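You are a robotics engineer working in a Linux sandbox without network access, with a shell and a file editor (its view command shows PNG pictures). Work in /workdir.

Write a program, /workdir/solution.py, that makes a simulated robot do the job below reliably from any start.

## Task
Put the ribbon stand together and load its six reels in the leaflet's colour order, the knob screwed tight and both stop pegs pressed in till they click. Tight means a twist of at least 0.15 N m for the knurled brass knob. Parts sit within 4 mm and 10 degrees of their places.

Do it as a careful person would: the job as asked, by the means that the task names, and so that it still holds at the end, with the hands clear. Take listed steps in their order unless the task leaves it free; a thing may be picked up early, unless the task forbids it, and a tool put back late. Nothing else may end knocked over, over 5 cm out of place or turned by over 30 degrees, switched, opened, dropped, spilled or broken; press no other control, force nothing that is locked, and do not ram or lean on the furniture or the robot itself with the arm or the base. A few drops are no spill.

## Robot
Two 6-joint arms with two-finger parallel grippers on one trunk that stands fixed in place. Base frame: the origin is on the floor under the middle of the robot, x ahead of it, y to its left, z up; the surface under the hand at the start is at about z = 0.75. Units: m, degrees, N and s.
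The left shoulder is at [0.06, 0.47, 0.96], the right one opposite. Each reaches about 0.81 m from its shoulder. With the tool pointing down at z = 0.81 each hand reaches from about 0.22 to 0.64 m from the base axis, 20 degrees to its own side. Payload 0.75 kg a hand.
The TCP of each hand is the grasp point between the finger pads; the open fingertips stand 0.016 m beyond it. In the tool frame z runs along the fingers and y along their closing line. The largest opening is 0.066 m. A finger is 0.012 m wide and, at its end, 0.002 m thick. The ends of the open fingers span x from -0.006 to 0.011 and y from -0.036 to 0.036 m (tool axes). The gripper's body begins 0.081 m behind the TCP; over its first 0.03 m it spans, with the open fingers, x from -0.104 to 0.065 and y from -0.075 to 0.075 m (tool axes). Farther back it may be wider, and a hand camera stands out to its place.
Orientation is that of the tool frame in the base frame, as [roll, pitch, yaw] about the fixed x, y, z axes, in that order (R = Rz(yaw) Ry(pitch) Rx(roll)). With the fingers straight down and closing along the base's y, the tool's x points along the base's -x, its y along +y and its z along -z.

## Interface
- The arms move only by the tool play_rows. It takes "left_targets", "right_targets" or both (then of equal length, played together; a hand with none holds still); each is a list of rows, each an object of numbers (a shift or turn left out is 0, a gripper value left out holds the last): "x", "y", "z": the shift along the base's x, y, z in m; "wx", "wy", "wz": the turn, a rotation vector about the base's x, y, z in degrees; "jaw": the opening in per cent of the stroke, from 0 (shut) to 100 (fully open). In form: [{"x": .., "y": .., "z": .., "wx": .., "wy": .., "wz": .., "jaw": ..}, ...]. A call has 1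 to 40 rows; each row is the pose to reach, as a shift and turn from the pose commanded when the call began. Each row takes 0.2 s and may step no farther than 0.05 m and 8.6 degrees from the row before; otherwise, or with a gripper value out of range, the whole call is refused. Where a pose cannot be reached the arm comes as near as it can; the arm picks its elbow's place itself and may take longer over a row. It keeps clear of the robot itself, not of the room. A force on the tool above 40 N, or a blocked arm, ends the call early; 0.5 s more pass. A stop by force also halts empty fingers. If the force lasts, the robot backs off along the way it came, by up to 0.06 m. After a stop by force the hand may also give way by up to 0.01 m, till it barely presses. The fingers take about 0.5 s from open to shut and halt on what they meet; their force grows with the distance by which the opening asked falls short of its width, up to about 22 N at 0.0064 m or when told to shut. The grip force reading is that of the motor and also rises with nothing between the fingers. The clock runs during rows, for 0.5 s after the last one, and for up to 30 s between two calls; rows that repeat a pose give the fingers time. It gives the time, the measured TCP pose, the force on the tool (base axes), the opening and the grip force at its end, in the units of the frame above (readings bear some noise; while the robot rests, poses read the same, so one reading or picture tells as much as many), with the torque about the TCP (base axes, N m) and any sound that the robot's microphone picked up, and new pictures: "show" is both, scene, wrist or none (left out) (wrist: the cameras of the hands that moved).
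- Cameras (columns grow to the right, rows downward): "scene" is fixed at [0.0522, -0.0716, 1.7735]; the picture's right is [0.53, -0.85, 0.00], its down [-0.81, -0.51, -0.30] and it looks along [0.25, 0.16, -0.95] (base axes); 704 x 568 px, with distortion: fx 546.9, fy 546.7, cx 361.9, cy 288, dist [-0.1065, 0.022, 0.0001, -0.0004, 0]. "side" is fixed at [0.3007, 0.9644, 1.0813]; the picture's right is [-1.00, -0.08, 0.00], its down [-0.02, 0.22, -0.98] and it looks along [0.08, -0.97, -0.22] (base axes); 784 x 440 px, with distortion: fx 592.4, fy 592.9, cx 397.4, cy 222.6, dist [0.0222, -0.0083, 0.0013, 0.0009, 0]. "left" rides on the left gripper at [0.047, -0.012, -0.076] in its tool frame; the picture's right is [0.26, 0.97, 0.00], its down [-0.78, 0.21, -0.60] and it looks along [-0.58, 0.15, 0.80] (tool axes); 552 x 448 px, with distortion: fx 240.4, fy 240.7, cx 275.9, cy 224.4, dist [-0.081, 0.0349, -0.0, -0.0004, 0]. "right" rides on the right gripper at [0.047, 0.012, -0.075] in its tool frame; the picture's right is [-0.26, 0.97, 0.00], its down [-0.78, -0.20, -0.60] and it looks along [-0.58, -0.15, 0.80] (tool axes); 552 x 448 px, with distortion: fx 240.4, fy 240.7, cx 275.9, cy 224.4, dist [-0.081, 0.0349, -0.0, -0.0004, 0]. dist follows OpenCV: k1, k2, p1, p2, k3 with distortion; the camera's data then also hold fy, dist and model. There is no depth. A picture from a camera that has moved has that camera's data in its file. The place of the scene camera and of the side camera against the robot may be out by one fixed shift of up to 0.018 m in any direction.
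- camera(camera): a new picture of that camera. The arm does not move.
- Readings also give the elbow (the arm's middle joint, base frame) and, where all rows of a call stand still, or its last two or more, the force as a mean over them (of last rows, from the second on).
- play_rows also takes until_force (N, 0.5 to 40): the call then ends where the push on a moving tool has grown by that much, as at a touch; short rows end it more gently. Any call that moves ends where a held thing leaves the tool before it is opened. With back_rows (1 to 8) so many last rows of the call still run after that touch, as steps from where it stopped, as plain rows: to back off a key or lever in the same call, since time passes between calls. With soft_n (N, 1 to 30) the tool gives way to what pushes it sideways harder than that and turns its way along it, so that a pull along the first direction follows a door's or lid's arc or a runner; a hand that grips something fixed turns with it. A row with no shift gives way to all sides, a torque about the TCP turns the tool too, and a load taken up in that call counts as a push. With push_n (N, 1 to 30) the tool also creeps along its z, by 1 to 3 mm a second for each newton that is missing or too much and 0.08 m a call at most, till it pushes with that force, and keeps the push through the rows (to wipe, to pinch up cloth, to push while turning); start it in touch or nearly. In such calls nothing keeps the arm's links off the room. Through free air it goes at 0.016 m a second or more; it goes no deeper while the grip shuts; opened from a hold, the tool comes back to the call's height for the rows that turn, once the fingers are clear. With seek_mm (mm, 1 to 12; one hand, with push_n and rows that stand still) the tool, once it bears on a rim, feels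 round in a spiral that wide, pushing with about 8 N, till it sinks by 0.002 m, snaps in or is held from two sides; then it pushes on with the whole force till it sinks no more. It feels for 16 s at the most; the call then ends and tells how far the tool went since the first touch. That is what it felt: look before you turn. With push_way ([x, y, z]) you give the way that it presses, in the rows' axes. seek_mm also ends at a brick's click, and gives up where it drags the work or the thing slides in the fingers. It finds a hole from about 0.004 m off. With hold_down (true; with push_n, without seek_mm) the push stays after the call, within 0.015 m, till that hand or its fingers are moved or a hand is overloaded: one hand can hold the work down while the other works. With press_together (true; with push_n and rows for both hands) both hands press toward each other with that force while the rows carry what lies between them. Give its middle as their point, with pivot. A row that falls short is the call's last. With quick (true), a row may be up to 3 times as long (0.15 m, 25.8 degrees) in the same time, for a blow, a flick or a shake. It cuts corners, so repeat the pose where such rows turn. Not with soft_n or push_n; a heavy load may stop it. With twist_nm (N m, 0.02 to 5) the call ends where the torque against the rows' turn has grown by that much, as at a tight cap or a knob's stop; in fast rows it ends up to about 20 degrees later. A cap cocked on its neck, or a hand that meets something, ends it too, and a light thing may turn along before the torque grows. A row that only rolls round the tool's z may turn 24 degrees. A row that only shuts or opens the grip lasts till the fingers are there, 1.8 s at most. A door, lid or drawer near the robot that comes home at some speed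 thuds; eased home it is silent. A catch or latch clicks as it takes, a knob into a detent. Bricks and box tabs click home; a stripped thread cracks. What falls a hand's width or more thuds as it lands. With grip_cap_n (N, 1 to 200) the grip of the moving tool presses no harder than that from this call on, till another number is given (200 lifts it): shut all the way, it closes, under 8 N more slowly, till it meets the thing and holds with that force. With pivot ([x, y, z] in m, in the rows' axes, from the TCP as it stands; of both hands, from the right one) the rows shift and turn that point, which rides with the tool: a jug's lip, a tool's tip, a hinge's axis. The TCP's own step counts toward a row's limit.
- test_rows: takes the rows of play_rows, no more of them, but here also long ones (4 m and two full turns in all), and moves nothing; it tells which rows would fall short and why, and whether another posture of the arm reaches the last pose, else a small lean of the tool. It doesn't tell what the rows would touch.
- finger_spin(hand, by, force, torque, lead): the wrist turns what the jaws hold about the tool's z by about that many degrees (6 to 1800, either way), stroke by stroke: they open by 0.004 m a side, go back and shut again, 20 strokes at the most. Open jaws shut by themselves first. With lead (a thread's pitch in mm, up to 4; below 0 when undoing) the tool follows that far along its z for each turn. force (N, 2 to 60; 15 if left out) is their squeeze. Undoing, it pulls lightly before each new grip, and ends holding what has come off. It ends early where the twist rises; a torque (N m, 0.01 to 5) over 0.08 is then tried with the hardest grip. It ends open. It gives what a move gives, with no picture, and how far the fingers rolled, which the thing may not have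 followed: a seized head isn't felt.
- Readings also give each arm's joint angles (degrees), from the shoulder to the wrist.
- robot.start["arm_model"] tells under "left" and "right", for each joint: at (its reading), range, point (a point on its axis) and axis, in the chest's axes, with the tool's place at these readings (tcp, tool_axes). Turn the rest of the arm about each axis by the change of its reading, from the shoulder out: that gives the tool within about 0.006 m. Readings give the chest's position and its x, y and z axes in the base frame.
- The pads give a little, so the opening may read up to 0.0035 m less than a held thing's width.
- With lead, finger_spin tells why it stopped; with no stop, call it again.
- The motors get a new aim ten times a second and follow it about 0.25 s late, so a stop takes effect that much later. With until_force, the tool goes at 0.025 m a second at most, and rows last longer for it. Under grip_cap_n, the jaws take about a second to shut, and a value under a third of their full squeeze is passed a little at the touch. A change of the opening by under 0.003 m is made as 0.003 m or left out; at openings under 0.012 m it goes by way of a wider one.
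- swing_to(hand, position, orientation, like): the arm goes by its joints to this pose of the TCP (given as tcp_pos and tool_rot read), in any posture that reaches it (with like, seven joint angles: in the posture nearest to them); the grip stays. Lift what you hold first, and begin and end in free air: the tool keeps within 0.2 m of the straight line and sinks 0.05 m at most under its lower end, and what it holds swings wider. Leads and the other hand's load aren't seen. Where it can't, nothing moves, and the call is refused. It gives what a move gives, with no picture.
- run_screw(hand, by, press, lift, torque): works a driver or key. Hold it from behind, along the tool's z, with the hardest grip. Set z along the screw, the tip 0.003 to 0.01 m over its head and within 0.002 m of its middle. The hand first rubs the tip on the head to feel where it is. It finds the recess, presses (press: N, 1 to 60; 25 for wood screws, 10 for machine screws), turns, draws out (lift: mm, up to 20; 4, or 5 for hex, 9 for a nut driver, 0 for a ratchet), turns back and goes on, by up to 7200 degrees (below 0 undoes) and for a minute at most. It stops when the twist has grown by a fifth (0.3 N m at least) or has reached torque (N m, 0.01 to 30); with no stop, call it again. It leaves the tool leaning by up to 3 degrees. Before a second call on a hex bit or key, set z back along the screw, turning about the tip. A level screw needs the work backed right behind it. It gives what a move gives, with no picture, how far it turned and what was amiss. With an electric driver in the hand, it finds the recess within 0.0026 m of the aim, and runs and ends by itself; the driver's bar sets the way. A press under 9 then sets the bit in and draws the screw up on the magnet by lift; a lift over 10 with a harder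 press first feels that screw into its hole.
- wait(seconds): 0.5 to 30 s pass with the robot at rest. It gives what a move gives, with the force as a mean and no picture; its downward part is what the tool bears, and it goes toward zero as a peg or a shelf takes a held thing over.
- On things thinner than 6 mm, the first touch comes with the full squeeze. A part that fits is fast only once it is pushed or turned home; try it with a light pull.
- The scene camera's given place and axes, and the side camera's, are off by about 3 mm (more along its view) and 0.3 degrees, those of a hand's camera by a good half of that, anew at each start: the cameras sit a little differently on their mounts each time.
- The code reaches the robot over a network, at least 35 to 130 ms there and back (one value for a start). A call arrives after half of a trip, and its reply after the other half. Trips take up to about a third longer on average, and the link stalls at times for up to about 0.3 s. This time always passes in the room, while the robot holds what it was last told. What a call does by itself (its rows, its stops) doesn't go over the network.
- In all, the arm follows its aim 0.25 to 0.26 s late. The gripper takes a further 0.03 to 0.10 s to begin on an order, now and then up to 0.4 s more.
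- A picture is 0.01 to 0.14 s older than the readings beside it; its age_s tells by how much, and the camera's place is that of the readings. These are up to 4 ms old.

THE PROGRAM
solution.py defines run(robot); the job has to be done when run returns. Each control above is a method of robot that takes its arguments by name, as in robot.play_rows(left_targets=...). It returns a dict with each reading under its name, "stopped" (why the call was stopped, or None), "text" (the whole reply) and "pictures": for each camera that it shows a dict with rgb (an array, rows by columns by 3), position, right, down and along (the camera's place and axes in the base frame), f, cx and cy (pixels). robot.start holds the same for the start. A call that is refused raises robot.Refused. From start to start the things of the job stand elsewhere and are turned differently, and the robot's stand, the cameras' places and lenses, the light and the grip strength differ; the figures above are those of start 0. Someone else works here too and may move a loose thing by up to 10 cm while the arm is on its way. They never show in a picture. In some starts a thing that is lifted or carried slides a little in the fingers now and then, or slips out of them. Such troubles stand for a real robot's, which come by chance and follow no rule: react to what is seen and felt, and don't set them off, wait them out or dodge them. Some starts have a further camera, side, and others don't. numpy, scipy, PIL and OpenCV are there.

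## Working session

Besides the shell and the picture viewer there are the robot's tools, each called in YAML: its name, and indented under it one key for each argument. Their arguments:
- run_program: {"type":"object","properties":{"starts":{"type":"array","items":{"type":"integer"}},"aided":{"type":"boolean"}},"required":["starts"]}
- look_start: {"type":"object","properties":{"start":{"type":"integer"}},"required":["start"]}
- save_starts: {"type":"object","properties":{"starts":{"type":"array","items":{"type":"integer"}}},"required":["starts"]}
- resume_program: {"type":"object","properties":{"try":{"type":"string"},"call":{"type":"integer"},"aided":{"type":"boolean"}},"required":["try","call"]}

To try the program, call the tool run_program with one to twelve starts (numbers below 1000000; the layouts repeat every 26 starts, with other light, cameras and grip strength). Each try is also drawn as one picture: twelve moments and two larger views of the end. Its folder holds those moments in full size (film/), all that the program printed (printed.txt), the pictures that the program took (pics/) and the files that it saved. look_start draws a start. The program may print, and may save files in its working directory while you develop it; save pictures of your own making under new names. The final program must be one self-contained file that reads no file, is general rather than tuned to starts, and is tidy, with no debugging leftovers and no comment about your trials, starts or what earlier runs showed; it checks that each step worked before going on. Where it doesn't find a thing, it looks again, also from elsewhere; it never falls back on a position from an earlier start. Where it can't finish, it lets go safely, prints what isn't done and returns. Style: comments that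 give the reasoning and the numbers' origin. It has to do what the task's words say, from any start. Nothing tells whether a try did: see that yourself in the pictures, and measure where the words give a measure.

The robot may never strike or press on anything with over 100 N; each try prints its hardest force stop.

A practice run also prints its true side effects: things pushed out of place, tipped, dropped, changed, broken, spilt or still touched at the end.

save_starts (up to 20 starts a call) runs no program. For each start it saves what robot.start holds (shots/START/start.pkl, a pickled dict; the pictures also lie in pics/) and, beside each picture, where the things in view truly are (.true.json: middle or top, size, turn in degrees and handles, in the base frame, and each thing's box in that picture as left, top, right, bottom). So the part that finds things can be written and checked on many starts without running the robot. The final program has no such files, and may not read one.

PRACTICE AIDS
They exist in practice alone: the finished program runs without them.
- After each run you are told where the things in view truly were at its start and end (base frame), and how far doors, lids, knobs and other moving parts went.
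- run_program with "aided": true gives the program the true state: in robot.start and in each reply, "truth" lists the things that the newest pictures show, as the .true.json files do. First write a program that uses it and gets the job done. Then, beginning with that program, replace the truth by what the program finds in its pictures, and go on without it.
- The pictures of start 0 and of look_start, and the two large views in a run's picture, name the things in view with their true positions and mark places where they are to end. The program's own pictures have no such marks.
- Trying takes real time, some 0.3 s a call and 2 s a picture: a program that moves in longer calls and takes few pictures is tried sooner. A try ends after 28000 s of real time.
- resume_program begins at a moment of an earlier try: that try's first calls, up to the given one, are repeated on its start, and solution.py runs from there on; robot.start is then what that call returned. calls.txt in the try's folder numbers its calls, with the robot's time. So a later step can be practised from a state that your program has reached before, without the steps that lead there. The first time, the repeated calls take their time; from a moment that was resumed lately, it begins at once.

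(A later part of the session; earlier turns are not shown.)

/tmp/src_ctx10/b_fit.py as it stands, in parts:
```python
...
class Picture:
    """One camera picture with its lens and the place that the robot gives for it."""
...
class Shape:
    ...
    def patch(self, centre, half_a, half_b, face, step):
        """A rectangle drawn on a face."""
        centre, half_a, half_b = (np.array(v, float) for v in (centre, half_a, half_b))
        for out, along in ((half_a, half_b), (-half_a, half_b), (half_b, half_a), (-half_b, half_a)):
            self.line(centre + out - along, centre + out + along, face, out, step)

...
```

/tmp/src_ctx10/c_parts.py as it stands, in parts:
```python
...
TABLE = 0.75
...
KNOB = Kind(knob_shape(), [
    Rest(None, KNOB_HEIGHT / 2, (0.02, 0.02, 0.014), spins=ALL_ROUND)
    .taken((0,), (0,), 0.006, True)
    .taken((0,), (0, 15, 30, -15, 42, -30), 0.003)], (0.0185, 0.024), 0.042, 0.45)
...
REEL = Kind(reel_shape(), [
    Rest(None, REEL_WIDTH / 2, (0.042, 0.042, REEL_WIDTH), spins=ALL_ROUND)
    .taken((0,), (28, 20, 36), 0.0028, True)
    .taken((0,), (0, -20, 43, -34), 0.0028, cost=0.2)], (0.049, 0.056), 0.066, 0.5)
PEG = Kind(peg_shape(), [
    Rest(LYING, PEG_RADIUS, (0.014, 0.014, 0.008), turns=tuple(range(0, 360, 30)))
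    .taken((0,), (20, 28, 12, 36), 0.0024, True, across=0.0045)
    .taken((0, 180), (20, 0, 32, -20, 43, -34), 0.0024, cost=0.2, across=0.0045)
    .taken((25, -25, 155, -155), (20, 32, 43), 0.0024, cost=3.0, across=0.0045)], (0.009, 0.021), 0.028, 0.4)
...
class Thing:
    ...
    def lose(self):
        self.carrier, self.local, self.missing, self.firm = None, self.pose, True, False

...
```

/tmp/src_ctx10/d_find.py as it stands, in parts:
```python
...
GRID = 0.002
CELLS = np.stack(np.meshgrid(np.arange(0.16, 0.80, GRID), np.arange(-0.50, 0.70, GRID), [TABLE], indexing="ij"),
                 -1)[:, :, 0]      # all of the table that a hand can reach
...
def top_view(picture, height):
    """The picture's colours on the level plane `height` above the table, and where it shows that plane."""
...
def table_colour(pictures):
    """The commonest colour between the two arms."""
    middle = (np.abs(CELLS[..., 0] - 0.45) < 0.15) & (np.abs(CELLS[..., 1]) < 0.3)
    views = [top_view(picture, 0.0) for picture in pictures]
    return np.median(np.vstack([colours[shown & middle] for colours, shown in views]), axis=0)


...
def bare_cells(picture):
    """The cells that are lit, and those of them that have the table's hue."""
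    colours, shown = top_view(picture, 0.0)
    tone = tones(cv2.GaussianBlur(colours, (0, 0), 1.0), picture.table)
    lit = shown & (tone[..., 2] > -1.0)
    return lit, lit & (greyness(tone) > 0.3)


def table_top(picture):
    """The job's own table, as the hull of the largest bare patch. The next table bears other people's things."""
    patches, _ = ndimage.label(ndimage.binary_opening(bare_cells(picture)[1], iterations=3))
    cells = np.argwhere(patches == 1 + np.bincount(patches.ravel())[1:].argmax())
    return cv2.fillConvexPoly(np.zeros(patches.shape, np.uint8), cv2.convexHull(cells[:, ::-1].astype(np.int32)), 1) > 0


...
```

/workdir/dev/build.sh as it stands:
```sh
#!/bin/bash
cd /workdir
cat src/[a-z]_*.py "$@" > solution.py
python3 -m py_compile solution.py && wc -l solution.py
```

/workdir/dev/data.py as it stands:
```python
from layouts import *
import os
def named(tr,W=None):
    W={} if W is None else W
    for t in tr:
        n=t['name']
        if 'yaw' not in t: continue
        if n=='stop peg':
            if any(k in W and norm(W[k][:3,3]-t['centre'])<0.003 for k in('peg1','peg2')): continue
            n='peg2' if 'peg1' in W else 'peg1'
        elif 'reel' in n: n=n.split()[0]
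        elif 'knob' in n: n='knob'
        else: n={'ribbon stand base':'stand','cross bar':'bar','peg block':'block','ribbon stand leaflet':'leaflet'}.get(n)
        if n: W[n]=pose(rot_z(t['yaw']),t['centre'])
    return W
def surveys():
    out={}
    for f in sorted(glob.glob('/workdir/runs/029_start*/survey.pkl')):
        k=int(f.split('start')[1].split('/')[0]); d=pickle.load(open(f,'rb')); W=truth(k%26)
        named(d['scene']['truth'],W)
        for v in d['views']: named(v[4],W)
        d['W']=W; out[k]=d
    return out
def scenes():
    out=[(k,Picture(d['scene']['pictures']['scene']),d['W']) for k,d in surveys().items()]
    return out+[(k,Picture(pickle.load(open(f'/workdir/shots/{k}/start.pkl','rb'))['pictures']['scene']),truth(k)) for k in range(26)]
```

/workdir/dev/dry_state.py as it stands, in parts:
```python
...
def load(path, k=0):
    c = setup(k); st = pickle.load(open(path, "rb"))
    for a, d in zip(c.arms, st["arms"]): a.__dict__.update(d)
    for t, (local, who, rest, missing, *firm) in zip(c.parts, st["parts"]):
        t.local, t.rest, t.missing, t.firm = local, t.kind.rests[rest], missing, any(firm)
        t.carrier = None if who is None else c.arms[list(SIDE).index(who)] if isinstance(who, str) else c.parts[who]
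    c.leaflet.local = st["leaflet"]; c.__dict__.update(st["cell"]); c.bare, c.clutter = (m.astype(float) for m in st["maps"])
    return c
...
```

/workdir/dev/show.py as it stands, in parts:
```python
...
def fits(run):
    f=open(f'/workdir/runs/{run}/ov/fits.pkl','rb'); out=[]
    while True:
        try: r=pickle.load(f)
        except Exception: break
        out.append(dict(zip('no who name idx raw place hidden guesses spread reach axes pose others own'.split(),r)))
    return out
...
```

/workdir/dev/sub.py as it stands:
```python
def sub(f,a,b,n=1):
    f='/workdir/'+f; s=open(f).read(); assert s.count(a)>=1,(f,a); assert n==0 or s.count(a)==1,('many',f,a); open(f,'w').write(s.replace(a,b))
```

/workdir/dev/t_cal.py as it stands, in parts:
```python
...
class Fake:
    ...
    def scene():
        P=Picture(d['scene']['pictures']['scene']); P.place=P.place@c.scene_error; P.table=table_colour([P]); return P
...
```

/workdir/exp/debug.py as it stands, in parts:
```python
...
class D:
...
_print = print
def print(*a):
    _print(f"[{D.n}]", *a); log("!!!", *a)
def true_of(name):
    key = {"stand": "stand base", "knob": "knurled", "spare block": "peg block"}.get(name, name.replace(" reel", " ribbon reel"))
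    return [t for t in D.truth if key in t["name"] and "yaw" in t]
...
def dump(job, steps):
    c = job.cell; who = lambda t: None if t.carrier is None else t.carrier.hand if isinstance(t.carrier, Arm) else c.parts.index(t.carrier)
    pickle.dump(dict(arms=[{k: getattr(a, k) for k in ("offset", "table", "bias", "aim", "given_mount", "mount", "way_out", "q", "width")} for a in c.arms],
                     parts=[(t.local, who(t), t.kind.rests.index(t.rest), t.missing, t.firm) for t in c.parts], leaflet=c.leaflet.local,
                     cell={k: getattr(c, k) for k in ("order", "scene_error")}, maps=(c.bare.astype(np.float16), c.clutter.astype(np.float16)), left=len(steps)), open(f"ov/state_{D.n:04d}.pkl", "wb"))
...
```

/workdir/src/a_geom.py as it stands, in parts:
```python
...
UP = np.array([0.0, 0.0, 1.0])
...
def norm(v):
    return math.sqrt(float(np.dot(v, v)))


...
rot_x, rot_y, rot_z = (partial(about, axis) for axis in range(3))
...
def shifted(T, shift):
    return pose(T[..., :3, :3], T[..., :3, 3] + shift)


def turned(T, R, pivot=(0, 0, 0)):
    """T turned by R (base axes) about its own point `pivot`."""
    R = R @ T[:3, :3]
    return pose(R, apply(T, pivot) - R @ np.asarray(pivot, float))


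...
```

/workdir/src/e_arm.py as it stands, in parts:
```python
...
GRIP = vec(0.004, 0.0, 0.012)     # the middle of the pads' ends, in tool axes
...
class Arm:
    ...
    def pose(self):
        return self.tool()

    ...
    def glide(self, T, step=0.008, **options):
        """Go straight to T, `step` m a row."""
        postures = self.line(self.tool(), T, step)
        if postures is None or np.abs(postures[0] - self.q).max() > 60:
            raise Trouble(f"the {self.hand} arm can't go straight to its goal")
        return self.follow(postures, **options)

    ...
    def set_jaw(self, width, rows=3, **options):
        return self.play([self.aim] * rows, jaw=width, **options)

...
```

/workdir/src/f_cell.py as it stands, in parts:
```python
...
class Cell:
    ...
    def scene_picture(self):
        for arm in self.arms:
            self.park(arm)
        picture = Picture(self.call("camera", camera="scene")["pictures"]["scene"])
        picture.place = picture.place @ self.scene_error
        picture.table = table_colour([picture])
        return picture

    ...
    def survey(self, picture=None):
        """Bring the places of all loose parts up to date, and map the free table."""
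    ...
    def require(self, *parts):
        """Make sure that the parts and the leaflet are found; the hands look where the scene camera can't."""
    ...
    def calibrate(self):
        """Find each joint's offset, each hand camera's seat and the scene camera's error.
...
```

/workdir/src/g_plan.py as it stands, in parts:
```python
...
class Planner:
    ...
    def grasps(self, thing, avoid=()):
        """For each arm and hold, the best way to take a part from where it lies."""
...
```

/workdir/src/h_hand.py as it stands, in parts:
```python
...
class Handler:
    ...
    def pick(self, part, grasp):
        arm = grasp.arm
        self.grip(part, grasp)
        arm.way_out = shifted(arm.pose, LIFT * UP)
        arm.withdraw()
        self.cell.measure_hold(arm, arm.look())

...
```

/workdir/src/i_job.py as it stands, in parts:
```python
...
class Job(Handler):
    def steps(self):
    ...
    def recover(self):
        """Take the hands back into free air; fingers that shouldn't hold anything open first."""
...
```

```bash
cd /workdir; ls runs/045_start75/ov | grep -E "^0(70|72)" | tr '\n' ' '; grep -E "find stop|survey \['" runs/045_start75/log.txt | cut -c1-120 | head -12; cd dev; cat > dbg1.py <<'E'
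from dry_state import *
import cv2
recs = []
f = open('../runs/045_start75/ov/fits.pkl', 'rb')
while True:
    try: recs.append(pickle.load(f))
    except EOFError: break
r = next(r for r in recs if r[0] == 701)
rgb = cv2.imread('../runs/045_start75/ov/0701.png')[:, :, ::-1]
P = Picture(dict(r[4], rgb=rgb)); P.place = r[5]; P.table = table_colour([P])
col, shown = top_view(P, 0.0); top = table_top(P); lit, bare = bare_cells(P)
a = np.clip(col, 0, 255).astype(np.uint8); b = a.copy(); b[top] = b[top] // 2 + (0, 0, 100); b[bare] = b[bare] // 2 + (0, 100, 0)
im = np.vstack([a[::-1, ::-1], b[::-1, ::-1]]); cv2.imwrite('../v/a.png', cv2.resize(im, None, fx=1.5, fy=1.5)[:, :, ::-1])
E
python3 dbg1.py
```

```text
0701.png 0703.png 0707.png 0722.png    3    8.4     find stop peg True [ 217.  -198.3  756.5] 0 pic 3
   3    8.4     find stop peg True [287.9 -48.7 756.5] 0 pic 3
   3    8.4 survey ['red reel off 12']
  28   69.4     find stop peg True [280.  -53.7 756.5] 0 pic 3
  28   69.4     find stop peg True [ 495.9 -416.7  756.8] 0 pic 3
  28   69.4 survey ['stop peg off 362']
  28   69.4     find stop peg True [279.8 -54.  756.5] 0 pic 3
  28   69.4     find stop peg True [ 495.7 -417.4  756.9] 0 pic 3
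  28   69.4 survey ['stop peg off 363']
  30  103.8 survey ['stop peg off 363']
  55  143.9 survey ['stop peg off 363']
 110  209.2 survey ['stop peg off 363']
```

View /workdir/v/a.png

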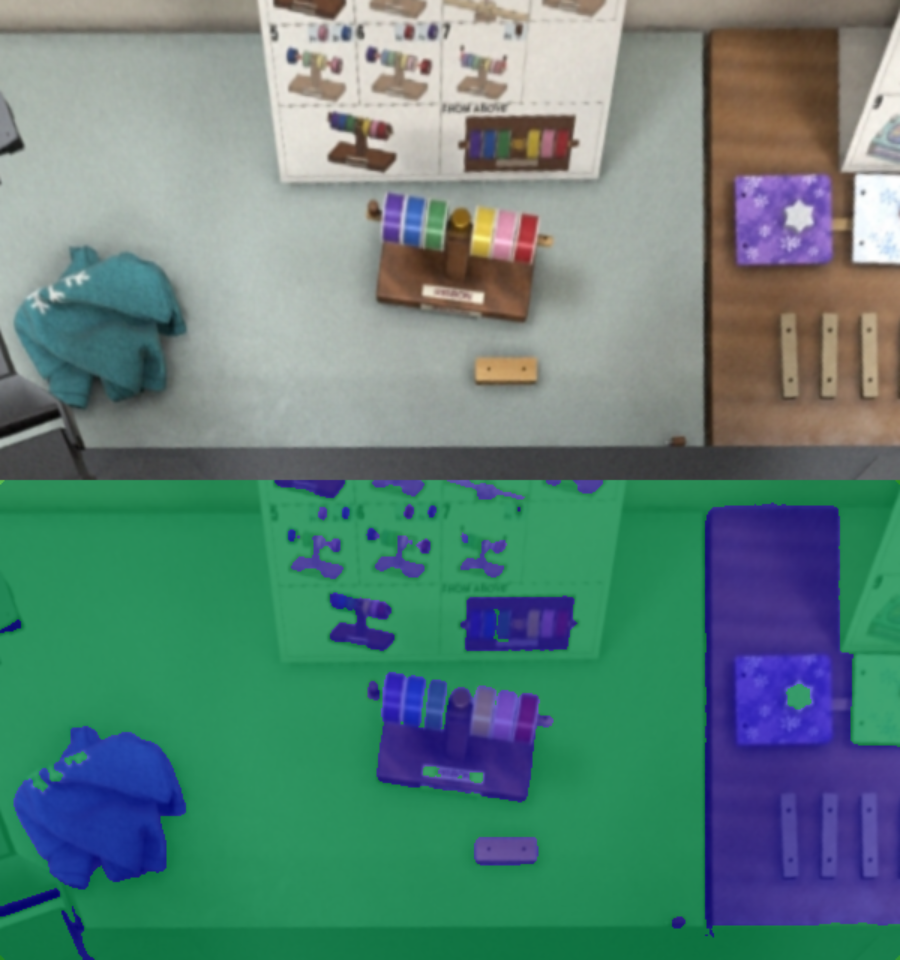

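```bash
cd /workdir/dev; cat > ed.py <<'E'
from sub import sub
sub('src/d_find.py', '''    """The job's own table, as the hull of the largest bare patch. The next table bears other people's things."""
    patches, _ = ndimage.label(ndimage.binary_opening(bare_cells(picture)[1], iterations=3))
    cells = np.argwhere(patches == 1 + np.bincount(patches.ravel())[1:].argmax())
    return cv2.fillConvexPoly(np.zeros(patches.shape, np.uint8), cv2.convexHull(cells[:, ::-1].astype(np.int32)), 1) > 0
''', '''    """The job's own table, as wide as its large bare patches reach. The next table bears other people's things."""
    # Nearer and farther, the platform and the wall are as grey as the table and run on past its end.
    middle = np.abs(CELLS[..., 0] - 0.4) < 0.14
    patches, _ = ndimage.label(ndimage.binary_opening(bare_cells(picture)[1] & middle, iterations=3))
    sizes = np.bincount(patches.ravel())
    across = CELLS[(patches > 0) & (sizes[patches] >= min(sizes[1:].max(), 0.03 / GRID ** 2)), 1]
    return (CELLS[..., 1] >= across.min()) & (CELLS[..., 1] <= across.max())
''')
E
python3 ed.py; cat > t_top.py <<'E'
from data import *
import glob
for path in sorted(glob.glob('../runs/04[35]_start*/pics/*scene.png')):
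    if path != sorted(glob.glob(path.rsplit('/', 1)[0] + '/*scene.png'))[1]: continue
    import json; j = json.load(open(path[:-4] + '.json')); j = j.get('camera', j) if isinstance(j.get('camera'), dict) else j
    P = Picture(dict(j, rgb=cv2.imread(path)[:, :, ::-1])); P.table = table_colour([P]); t = table_top(P)
    ys = CELLS[t][:, 1]; print(path.split('/')[2][-2:], f"{ys.min():.3f} {ys.max():.3f}", end=" | ")
E
python3 t_top.py; cat > ../exp/p5.py <<'E'

def run(robot):
    os.makedirs("ov", exist_ok=True); D.log = open("log.txt", "w"); D.fits = open("ov/fits.pkl", "wb"); D.truth = robot.start.get("truth", [])
    job = Job(Cell(robot)); cell = job.cell; cell.calibrate(); cell.require(); g = np.random.default_rng(int(1e4 * cell.bar.pose[0, 3]))
    for part in [cell.bar, cell.knob, *cell.pegs, *list(cell.reels.values())[:4]]:
        for k in range(3 if part in (cell.bar, cell.knob) else 1):
            try:
                cell.survey()
                if not part.known or not job.planner.grasps(part): break
                gr = job.planner.grasps(part)[0]; arm = gr.arm; job.pick(part, gr); h = g.uniform(0.08, 0.17)
                T = shifted(arm.pose, (TABLE + h - part.pose[2, 3]) * UP); tilt = g.uniform(0, 35) if part.kind in (REEL, PEG) else g.uniform(-5, 5)
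                T = T @ turned(np.eye(4), rot_y(tilt), GRIP)
                arm.glide(T, 0.02); at = part.pose[:3, 3]; arm.set_jaw(arm.width + 0.008); arm.set_jaw(0.066); robot.wait(seconds=2); D.n += 1
                part.lose(); cell.scene_picture()
                t = min(true_of(part.name), key=lambda t: norm((at - t["centre"])[:2]), default=None)
                _print(part.name, f"h {h:.2f} tilt {tilt:.0f}:", "gone" if t is None else f"went {1000*norm((at - t['centre'])[:2]):.0f} z {t['centre'][2]} t {t['tilt']}")
                if t is None or abs(t["centre"][2] - TABLE - part.rest.pose[2, 3]) > 0.0012 or part.kind is KNOB and t["tilt"] > 10: break
            except Trouble as t:
                print(t); job.recover(); break
    cell.survey(); dump(job, job.steps()); _print("calls", D.n)
E
cd ..; dev/build.sh exp/debug.py exp/p5.py
```

```text
55 -0.296 0.686 | 56 -0.346 0.698 | 58 -0.238 0.478 | 61 -0.350 0.698 | 63 -0.330 0.648 | 64 -0.292 0.672 | 66 -0.282 0.698 | 67 -0.342 0.466 | 68 -0.294 0.698 | 69 -0.252 0.698 | 71 -0.246 0.698 | 79 -0.302 0.490 | 57 -0.228 0.698 | 59 -0.338 0.556 | 62 -0.200 0.698 | 70 -0.378 0.698 | 72 -0.234 0.698 | 73 -0.192 0.698 | 74 -0.328 0.698 | 75 -0.234 0.698 | 76 -0.226 0.698 | 77 -0.250 0.698 | 78 -0.250 0.698 | 79 -0.302 0.490 | 2686 solution.py
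```

run_program:
  starts: [83,86,91,101]
  aided: true

```text
start 83: the program ran to its end; ended at 470 s after 261 calls; force stops 0; side effects: none; picture: runs/046_start83/film.png
truly, at the start (base frame, m): ribbon stand base middle [0.423, 0.076, 0.82], turned -82.0 degrees; cross bar middle [0.23, 0.006, 0.758], turned 79.0 degrees; purple ribbon reel middle [0.218, 0.31, 0.762], turned 2.0 degrees; blue ribbon reel middle [0.421, 0.296, 0.762], turned 177.0 degrees; green ribbon reel middle [0.259, -0.181, 0.762], turned -71.0 degrees; yellow ribbon reel middle [0.53, 0.335, 0.762], turned -85.0 degrees; pink ribbon reel middle [0.402, -0.125, 0.762], turned -93.0 degrees; red ribbon reel middle [0.492, -0.099, 0.762], turned -2.0 degrees; knurled brass knob middle [0.3, 0.222, 0.758], turned 114.0 degrees; stop peg middle [0.428, 0.384, 0.756], turned -58.0 degrees; stop peg middle [0.3, -0.065, 0.756], turned -143.0 degrees; peg block middle [0.3, 0.025, 0.758], turned -90.0 degrees; ribbon stand leaflet middle [0.652, 0.024, 0.883], turned -91.0 degrees; spacer strip middle [0.32, -0.35, 0.754], turned -88.0 degrees; teal t-shirt middle [0.363, 0.552, 0.772], its own corners (two of the hem, then the upper outer ends) [[0.311, 0.545, 0.755], [0.33, 0.553, 0.752], [0.4, 0.495, 0.751], [0.278, 0.63, 0.751]], the middle of its top edge [0.41, 0.596, 0.752], 23% lying open; spacer strip middle [0.32, -0.403, 0.754], turned -91.0 degrees
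truly, at the end (base frame, m): ribbon stand base middle [0.423, 0.076, 0.82], turned -82.0 degrees; cross bar middle [0.185, 0.037, 0.758], turned 86.0 degrees; purple ribbon reel middle [0.226, 0.314, 0.762], turned 12.0 degrees; blue ribbon reel middle [0.42, 0.291, 0.762], turned 176.0 degrees; green ribbon reel middle [0.26, -0.18, 0.762], turned -71.0 degrees; yellow ribbon reel middle [0.531, 0.332, 0.762], turned -86.0 degrees; pink ribbon reel middle [0.402, -0.125, 0.762], turned -93.0 degrees; red ribbon reel middle [0.492, -0.099, 0.762], turned -2.0 degrees; knurled brass knob middle [0.344, 0.124, 0.758], turned 110.0 degrees; stop peg middle [0.423, 0.39, 0.757], turned -146.0 degrees; stop peg middle [0.312, -0.051, 0.757], turned 132.0 degrees; teal t-shirt middle [0.363, 0.552, 0.772], its own corners (two of the hem, then the upper outer ends) [[0.311, 0.545, 0.755], [0.33, 0.553, 0.752], [0.4, 0.495, 0.751], [0.278, 0.63, 0.751]], the middle of its top edge [0.41, 0.596, 0.752], 23% lying open; album back board middle [0.32, -0.65, 0.788], turned -90.0 degrees; spacer strip middle [0.32, -0.509, 0.754], turned -92.0 degrees; spacer strip middle [0.32, -0.456, 0.754], turned -89.0 degrees; blue album page middle [0.495, -0.65, 0.77], turned -89.0 degrees
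cross bar h 0.14 tilt -1: went 20 z 0.758 t 180
cross bar h 0.15 tilt 3: went 38 z 0.758 t 180
knob h 0.15 tilt 3: went 4 z 0.758 t 0
knob h 0.14 tilt -1: went 77 z 0.758 t 0
knob h 0.15 tilt -2: went 44 z 0.758 t 0
stop peg h 0.11 tilt 6: went 25 z 0.757 t 90
stop peg h 0.12 tilt 4: went 17 z 0.757 t 90
purple reel h 0.13 tilt 22: went 5 z 0.762 t 0
blue reel h 0.12 tilt 15: went 3 z 0.762 t 0
green reel h 0.10 tilt 3: went 1 z 0.762 t 0
yellow reel h 0.17 tilt 6: went 1 z 0.762 t 0
calls 261

start 86: the program ran to its end; ended at 366 s after 209 calls; force stops 0; side effects: none; picture: runs/046_start86/film.png
truly, at the start (base frame, m): ribbon stand base middle [0.444, 0.084, 0.82], turned -91.0 degrees; cross bar middle [0.227, 0.115, 0.758], turned 76.0 degrees; purple ribbon reel middle [0.333, 0.281, 0.762], turned -75.0 degrees; blue ribbon reel middle [0.4, 0.386, 0.762], turned 177.0 degrees; green ribbon reel middle [0.445, -0.083, 0.762], turned 47.0 degrees; yellow ribbon reel middle [0.46, 0.262, 0.762], turned 150.0 degrees; pink ribbon reel middle [0.233, -0.082, 0.762], turned 92.0 degrees; red ribbon reel middle [0.332, -0.139, 0.762], turned -53.0 degrees; knurled brass knob middle [0.32, 0.103, 0.758], turned -50.0 degrees; stop peg middle [0.44, -0.153, 0.756], turned 44.0 degrees; stop peg middle [0.353, 0.039, 0.756], turned 163.0 degrees; peg block middle [0.3, 0.025, 0.758], turned -90.0 degrees; spacer strip middle [0.32, -0.35, 0.754], turned -88.0 degrees; ribbon stand leaflet middle [0.638, 0.102, 0.883], turned -89.0 degrees; purple album page middle [0.495, -0.34, 0.77], turned -89.0 degrees; spacer strip middle [0.32, -0.403, 0.754], turned -91.0 degrees
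truly, at the end (base frame, m): ribbon stand base middle [0.444, 0.084, 0.82], turned -91.0 degrees; cross bar middle [0.181, 0.129, 0.76], turned 76.0 degrees; purple ribbon reel middle [0.333, 0.278, 0.762], turned -74.0 degrees; blue ribbon reel middle [0.4, 0.377, 0.762], turned 178.0 degrees; green ribbon reel middle [0.444, -0.084, 0.762], turned 43.0 degrees; yellow ribbon reel middle [0.459, 0.263, 0.762], turned 150.0 degrees; pink ribbon reel middle [0.233, -0.082, 0.762], turned 92.0 degrees; red ribbon reel middle [0.332, -0.139, 0.762], turned -53.0 degrees; knurled brass knob middle [0.296, 0.151, 0.758], turned 106.0 degrees; stop peg middle [0.434, -0.155, 0.757], turned -44.0 degrees; stop peg middle [0.269, 0.055, 0.757], turned 87.0 degrees; teal t-shirt middle [0.363, 0.552, 0.772], its own corners (two of the hem, then the upper outer ends) [[0.311, 0.545, 0.755], [0.33, 0.553, 0.752], [0.4, 0.495, 0.751], [0.278, 0.63, 0.751]], the middle of its top edge [0.41, 0.596, 0.752], 23% lying open; album back board middle [0.32, -0.65, 0.788], turned -90.0 degrees; spacer strip middle [0.32, -0.509, 0.754], turned -92.0 degrees; spacer strip middle [0.32, -0.456, 0.754], turned -89.0 degrees; blue album page middle [0.495, -0.65, 0.77], turned -89.0 degrees
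cross bar h 0.13 tilt -0: went 57 z 0.76 t 90
knob h 0.14 tilt 1: went 60 z 0.758 t 180
stop peg h 0.12 tilt 5: went 17 z 0.757 t 90
stop peg h 0.15 tilt 35: went 94 z 0.757 t 90
purple reel h 0.11 tilt 19: went 8 z 0.762 t 0
blue reel h 0.12 tilt 28: went 11 z 0.762 t 0
green reel h 0.09 tilt 8: went 8 z 0.762 t 0
yellow reel h 0.13 tilt 2: went 8 z 0.762 t 0
calls 209

start 91: the program ran to its end; ended at 434 s after 241 calls; force stops 0; side effects: none; picture: runs/046_start91/film.png
truly, at the start (base frame, m): ribbon stand base middle [0.449, 0.119, 0.82], turned -98.0 degrees; cross bar middle [0.271, 0.085, 0.758], turned 108.0 degrees; purple ribbon reel middle [0.303, 0.29, 0.762], turned 132.0 degrees; blue ribbon reel middle [0.521, 0.436, 0.762], turned -2.0 degrees; green ribbon reel middle [0.476, -0.083, 0.762], turned 178.0 degrees; yellow ribbon reel middle [0.528, 0.304, 0.762], turned -8.0 degrees; pink ribbon reel middle [0.287, -0.154, 0.762], turned 77.0 degrees; red ribbon reel middle [0.388, -0.176, 0.762], turned -8.0 degrees; knurled brass knob middle [0.417, -0.076, 0.758], turned 102.0 degrees; stop peg middle [0.277, 0.36, 0.756], turned -144.0 degrees; stop peg middle [0.555, 0.066, 0.756], turned -70.0 degrees; peg block middle [0.35, 0.025, 0.758], turned -90.0 degrees; spacer strip middle [0.37, -0.35, 0.754], turned -88.0 degrees; spacer strip middle [0.37, -0.403, 0.754], turned -91.0 degrees; ribbon stand leaflet middle [0.692, 0.093, 0.883], turned -90.0 degrees; purple album page middle [0.545, -0.34, 0.77], turned -89.0 degrees
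truly, at the end (base frame, m): ribbon stand base middle [0.449, 0.119, 0.82], turned -98.0 degrees; cross bar middle [0.269, 0.085, 0.758], turned 110.0 degrees; purple ribbon reel middle [0.305, 0.288, 0.762], turned 134.0 degrees; blue ribbon reel middle [0.523, 0.436, 0.762], turned -1.0 degrees; green ribbon reel middle [0.484, -0.086, 0.762], turned -180.0 degrees; yellow ribbon reel middle [0.528, 0.3, 0.762], turned -8.0 degrees; pink ribbon reel middle [0.287, -0.154, 0.762], turned 77.0 degrees; red ribbon reel middle [0.388, -0.176, 0.762], turned -8.0 degrees; knurled brass knob middle [0.448, -0.073, 0.758], turned 86.0 degrees; stop peg middle [0.354, 0.412, 0.757], turned 135.0 degrees; stop peg middle [0.34, 0.588, 0.765], turned -62.0 degrees; teal t-shirt middle [0.412, 0.552, 0.772], its own corners (two of the hem, then the upper outer ends) [[0.36, 0.545, 0.755], [0.38, 0.553, 0.752], [0.45, 0.495, 0.751], [0.327, 0.63, 0.751]], the middle of its top edge [0.46, 0.596, 0.752], 23% lying open; album back board middle [0.37, -0.65, 0.788], turned -90.0 degrees; spacer strip middle [0.37, -0.509, 0.754], turned -92.0 degrees; spacer strip middle [0.37, -0.456, 0.754], turned -89.0 degrees; spacer strip middle [0.37, -0.403, 0.754], turned -91.0 degrees
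cross bar h 0.13 tilt -1: went 2 z 0.758 t 0
cross bar h 0.15 tilt 2: went 4 z 0.758 t 0
cross bar h 0.14 tilt -0: went 4 z 0.758 t 0
knob h 0.12 tilt -0: went 28 z 0.758 t 180
stop peg h 0.12 tilt 7: went 94 z 0.757 t 90
[154] the left arm can't go straight to its goal
purple reel h 0.16 tilt 1: went 4 z 0.762 t 0
blue reel h 0.17 tilt 20: went 9 z 0.762 t 0
green reel h 0.17 tilt 12: went 6 z 0.762 t 0
yellow reel h 0.15 tilt 2: went 9 z 0.762 t 0
calls 241

start 101: the program ran to its end; ended at 317 s after 185 calls; force stops 0; side effects: none; picture: runs/046_start101/film.png
truly, at the start (base frame, m): ribbon stand base middle [0.425, 0.09, 0.82], turned -91.0 degrees; cross bar middle [0.216, 0.118, 0.758], turned -101.0 degrees; purple ribbon reel middle [0.301, 0.185, 0.762], turned -126.0 degrees; blue ribbon reel middle [0.336, 0.401, 0.762], turned 145.0 degrees; green ribbon reel middle [0.488, -0.069, 0.762], turned -148.0 degrees; yellow ribbon reel middle [0.313, 0.294, 0.762], turned 117.0 degrees; pink ribbon reel middle [0.265, -0.122, 0.762], turned 19.0 degrees; red ribbon reel middle [0.447, -0.177, 0.762], turned -9.0 degrees; knurled brass knob middle [0.406, -0.067, 0.758], turned 24.0 degrees; stop peg middle [0.284, -0.056, 0.756], turned 158.0 degrees; stop peg middle [0.207, -0.198, 0.756], turned -86.0 degrees; peg block middle [0.3, 0.025, 0.758], turned -90.0 degrees; ribbon stand leaflet middle [0.65, 0.112, 0.883], turned -89.0 degrees; spacer strip middle [0.32, -0.35, 0.754], turned -88.0 degrees; spacer strip middle [0.32, -0.403, 0.754], turned -91.0 degrees; purple album page middle [0.495, -0.34, 0.77], turned -89.0 degrees
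truly, at the end (base frame, m): ribbon stand base middle [0.425, 0.09, 0.82], turned -91.0 degrees; cross bar middle [0.194, 0.123, 0.758], turned -79.0 degrees; purple ribbon reel middle [0.299, 0.18, 0.762], turned -126.0 degrees; blue ribbon reel middle [0.336, 0.394, 0.762], turned 146.0 degrees; green ribbon reel middle [0.491, -0.07, 0.762], turned -157.0 degrees; yellow ribbon reel middle [0.318, 0.297, 0.762], turned 118.0 degrees; pink ribbon reel middle [0.265, -0.122, 0.762], turned 19.0 degrees; red ribbon reel middle [0.447, -0.177, 0.762], turned -9.0 degrees; knurled brass knob middle [0.39, -0.103, 0.758], turned -71.0 degrees; stop peg middle [0.294, -0.06, 0.757], turned 72.0 degrees; stop peg middle [0.207, -0.198, 0.756], turned -86.0 degrees; teal t-shirt middle [0.363, 0.552, 0.772], its own corners (two of the hem, then the upper outer ends) [[0.311, 0.545, 0.755], [0.33, 0.553, 0.752], [0.4, 0.495, 0.751], [0.278, 0.63, 0.751]], the middle of its top edge [0.41, 0.596, 0.752], 23% lying open; album back board middle [0.32, -0.65, 0.788], turned -90.0 degrees; spacer strip middle [0.32, -0.509, 0.754], turned -92.0 degrees; spacer strip middle [0.32, -0.456, 0.754], turned -89.0 degrees; blue album page middle [0.495, -0.65, 0.77], turned -89.0 degrees
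cross bar h 0.10 tilt -4: went 26 z 0.758 t 180
knob h 0.12 tilt -5: went 37 z 0.758 t 180
stop peg h 0.10 tilt 6: went 10 z 0.757 t 90
purple reel h 0.17 tilt 3: went 7 z 0.762 t 0
blue reel h 0.08 tilt 29: went 10 z 0.762 t 0
green reel h 0.17 tilt 11: went 1 z 0.762 t 0
yellow reel h 0.14 tilt 8: went 3 z 0.762 t 0
calls 185
```

```bash
cd /workdir; ls; wc -l src/*.py; cat dev/build.sh
```

```text
__pycache__
dev
exp
old_src
pics
runs
shots
solution.py
src
start0
v
   160 src/a_geom.py
   373 src/b_fit.py
   242 src/c_parts.py
   204 src/d_find.py
   413 src/e_arm.py
   288 src/f_cell.py
   216 src/g_plan.py
   178 src/h_hand.py
   430 src/i_job.py
    17 src/z_main.py
  2521 total
#!/bin/bash
cd /workdir
cat src/[a-z]_*.py "$@" > solution.py
python3 -m py_compile solution.py && wc -l solution.py
```

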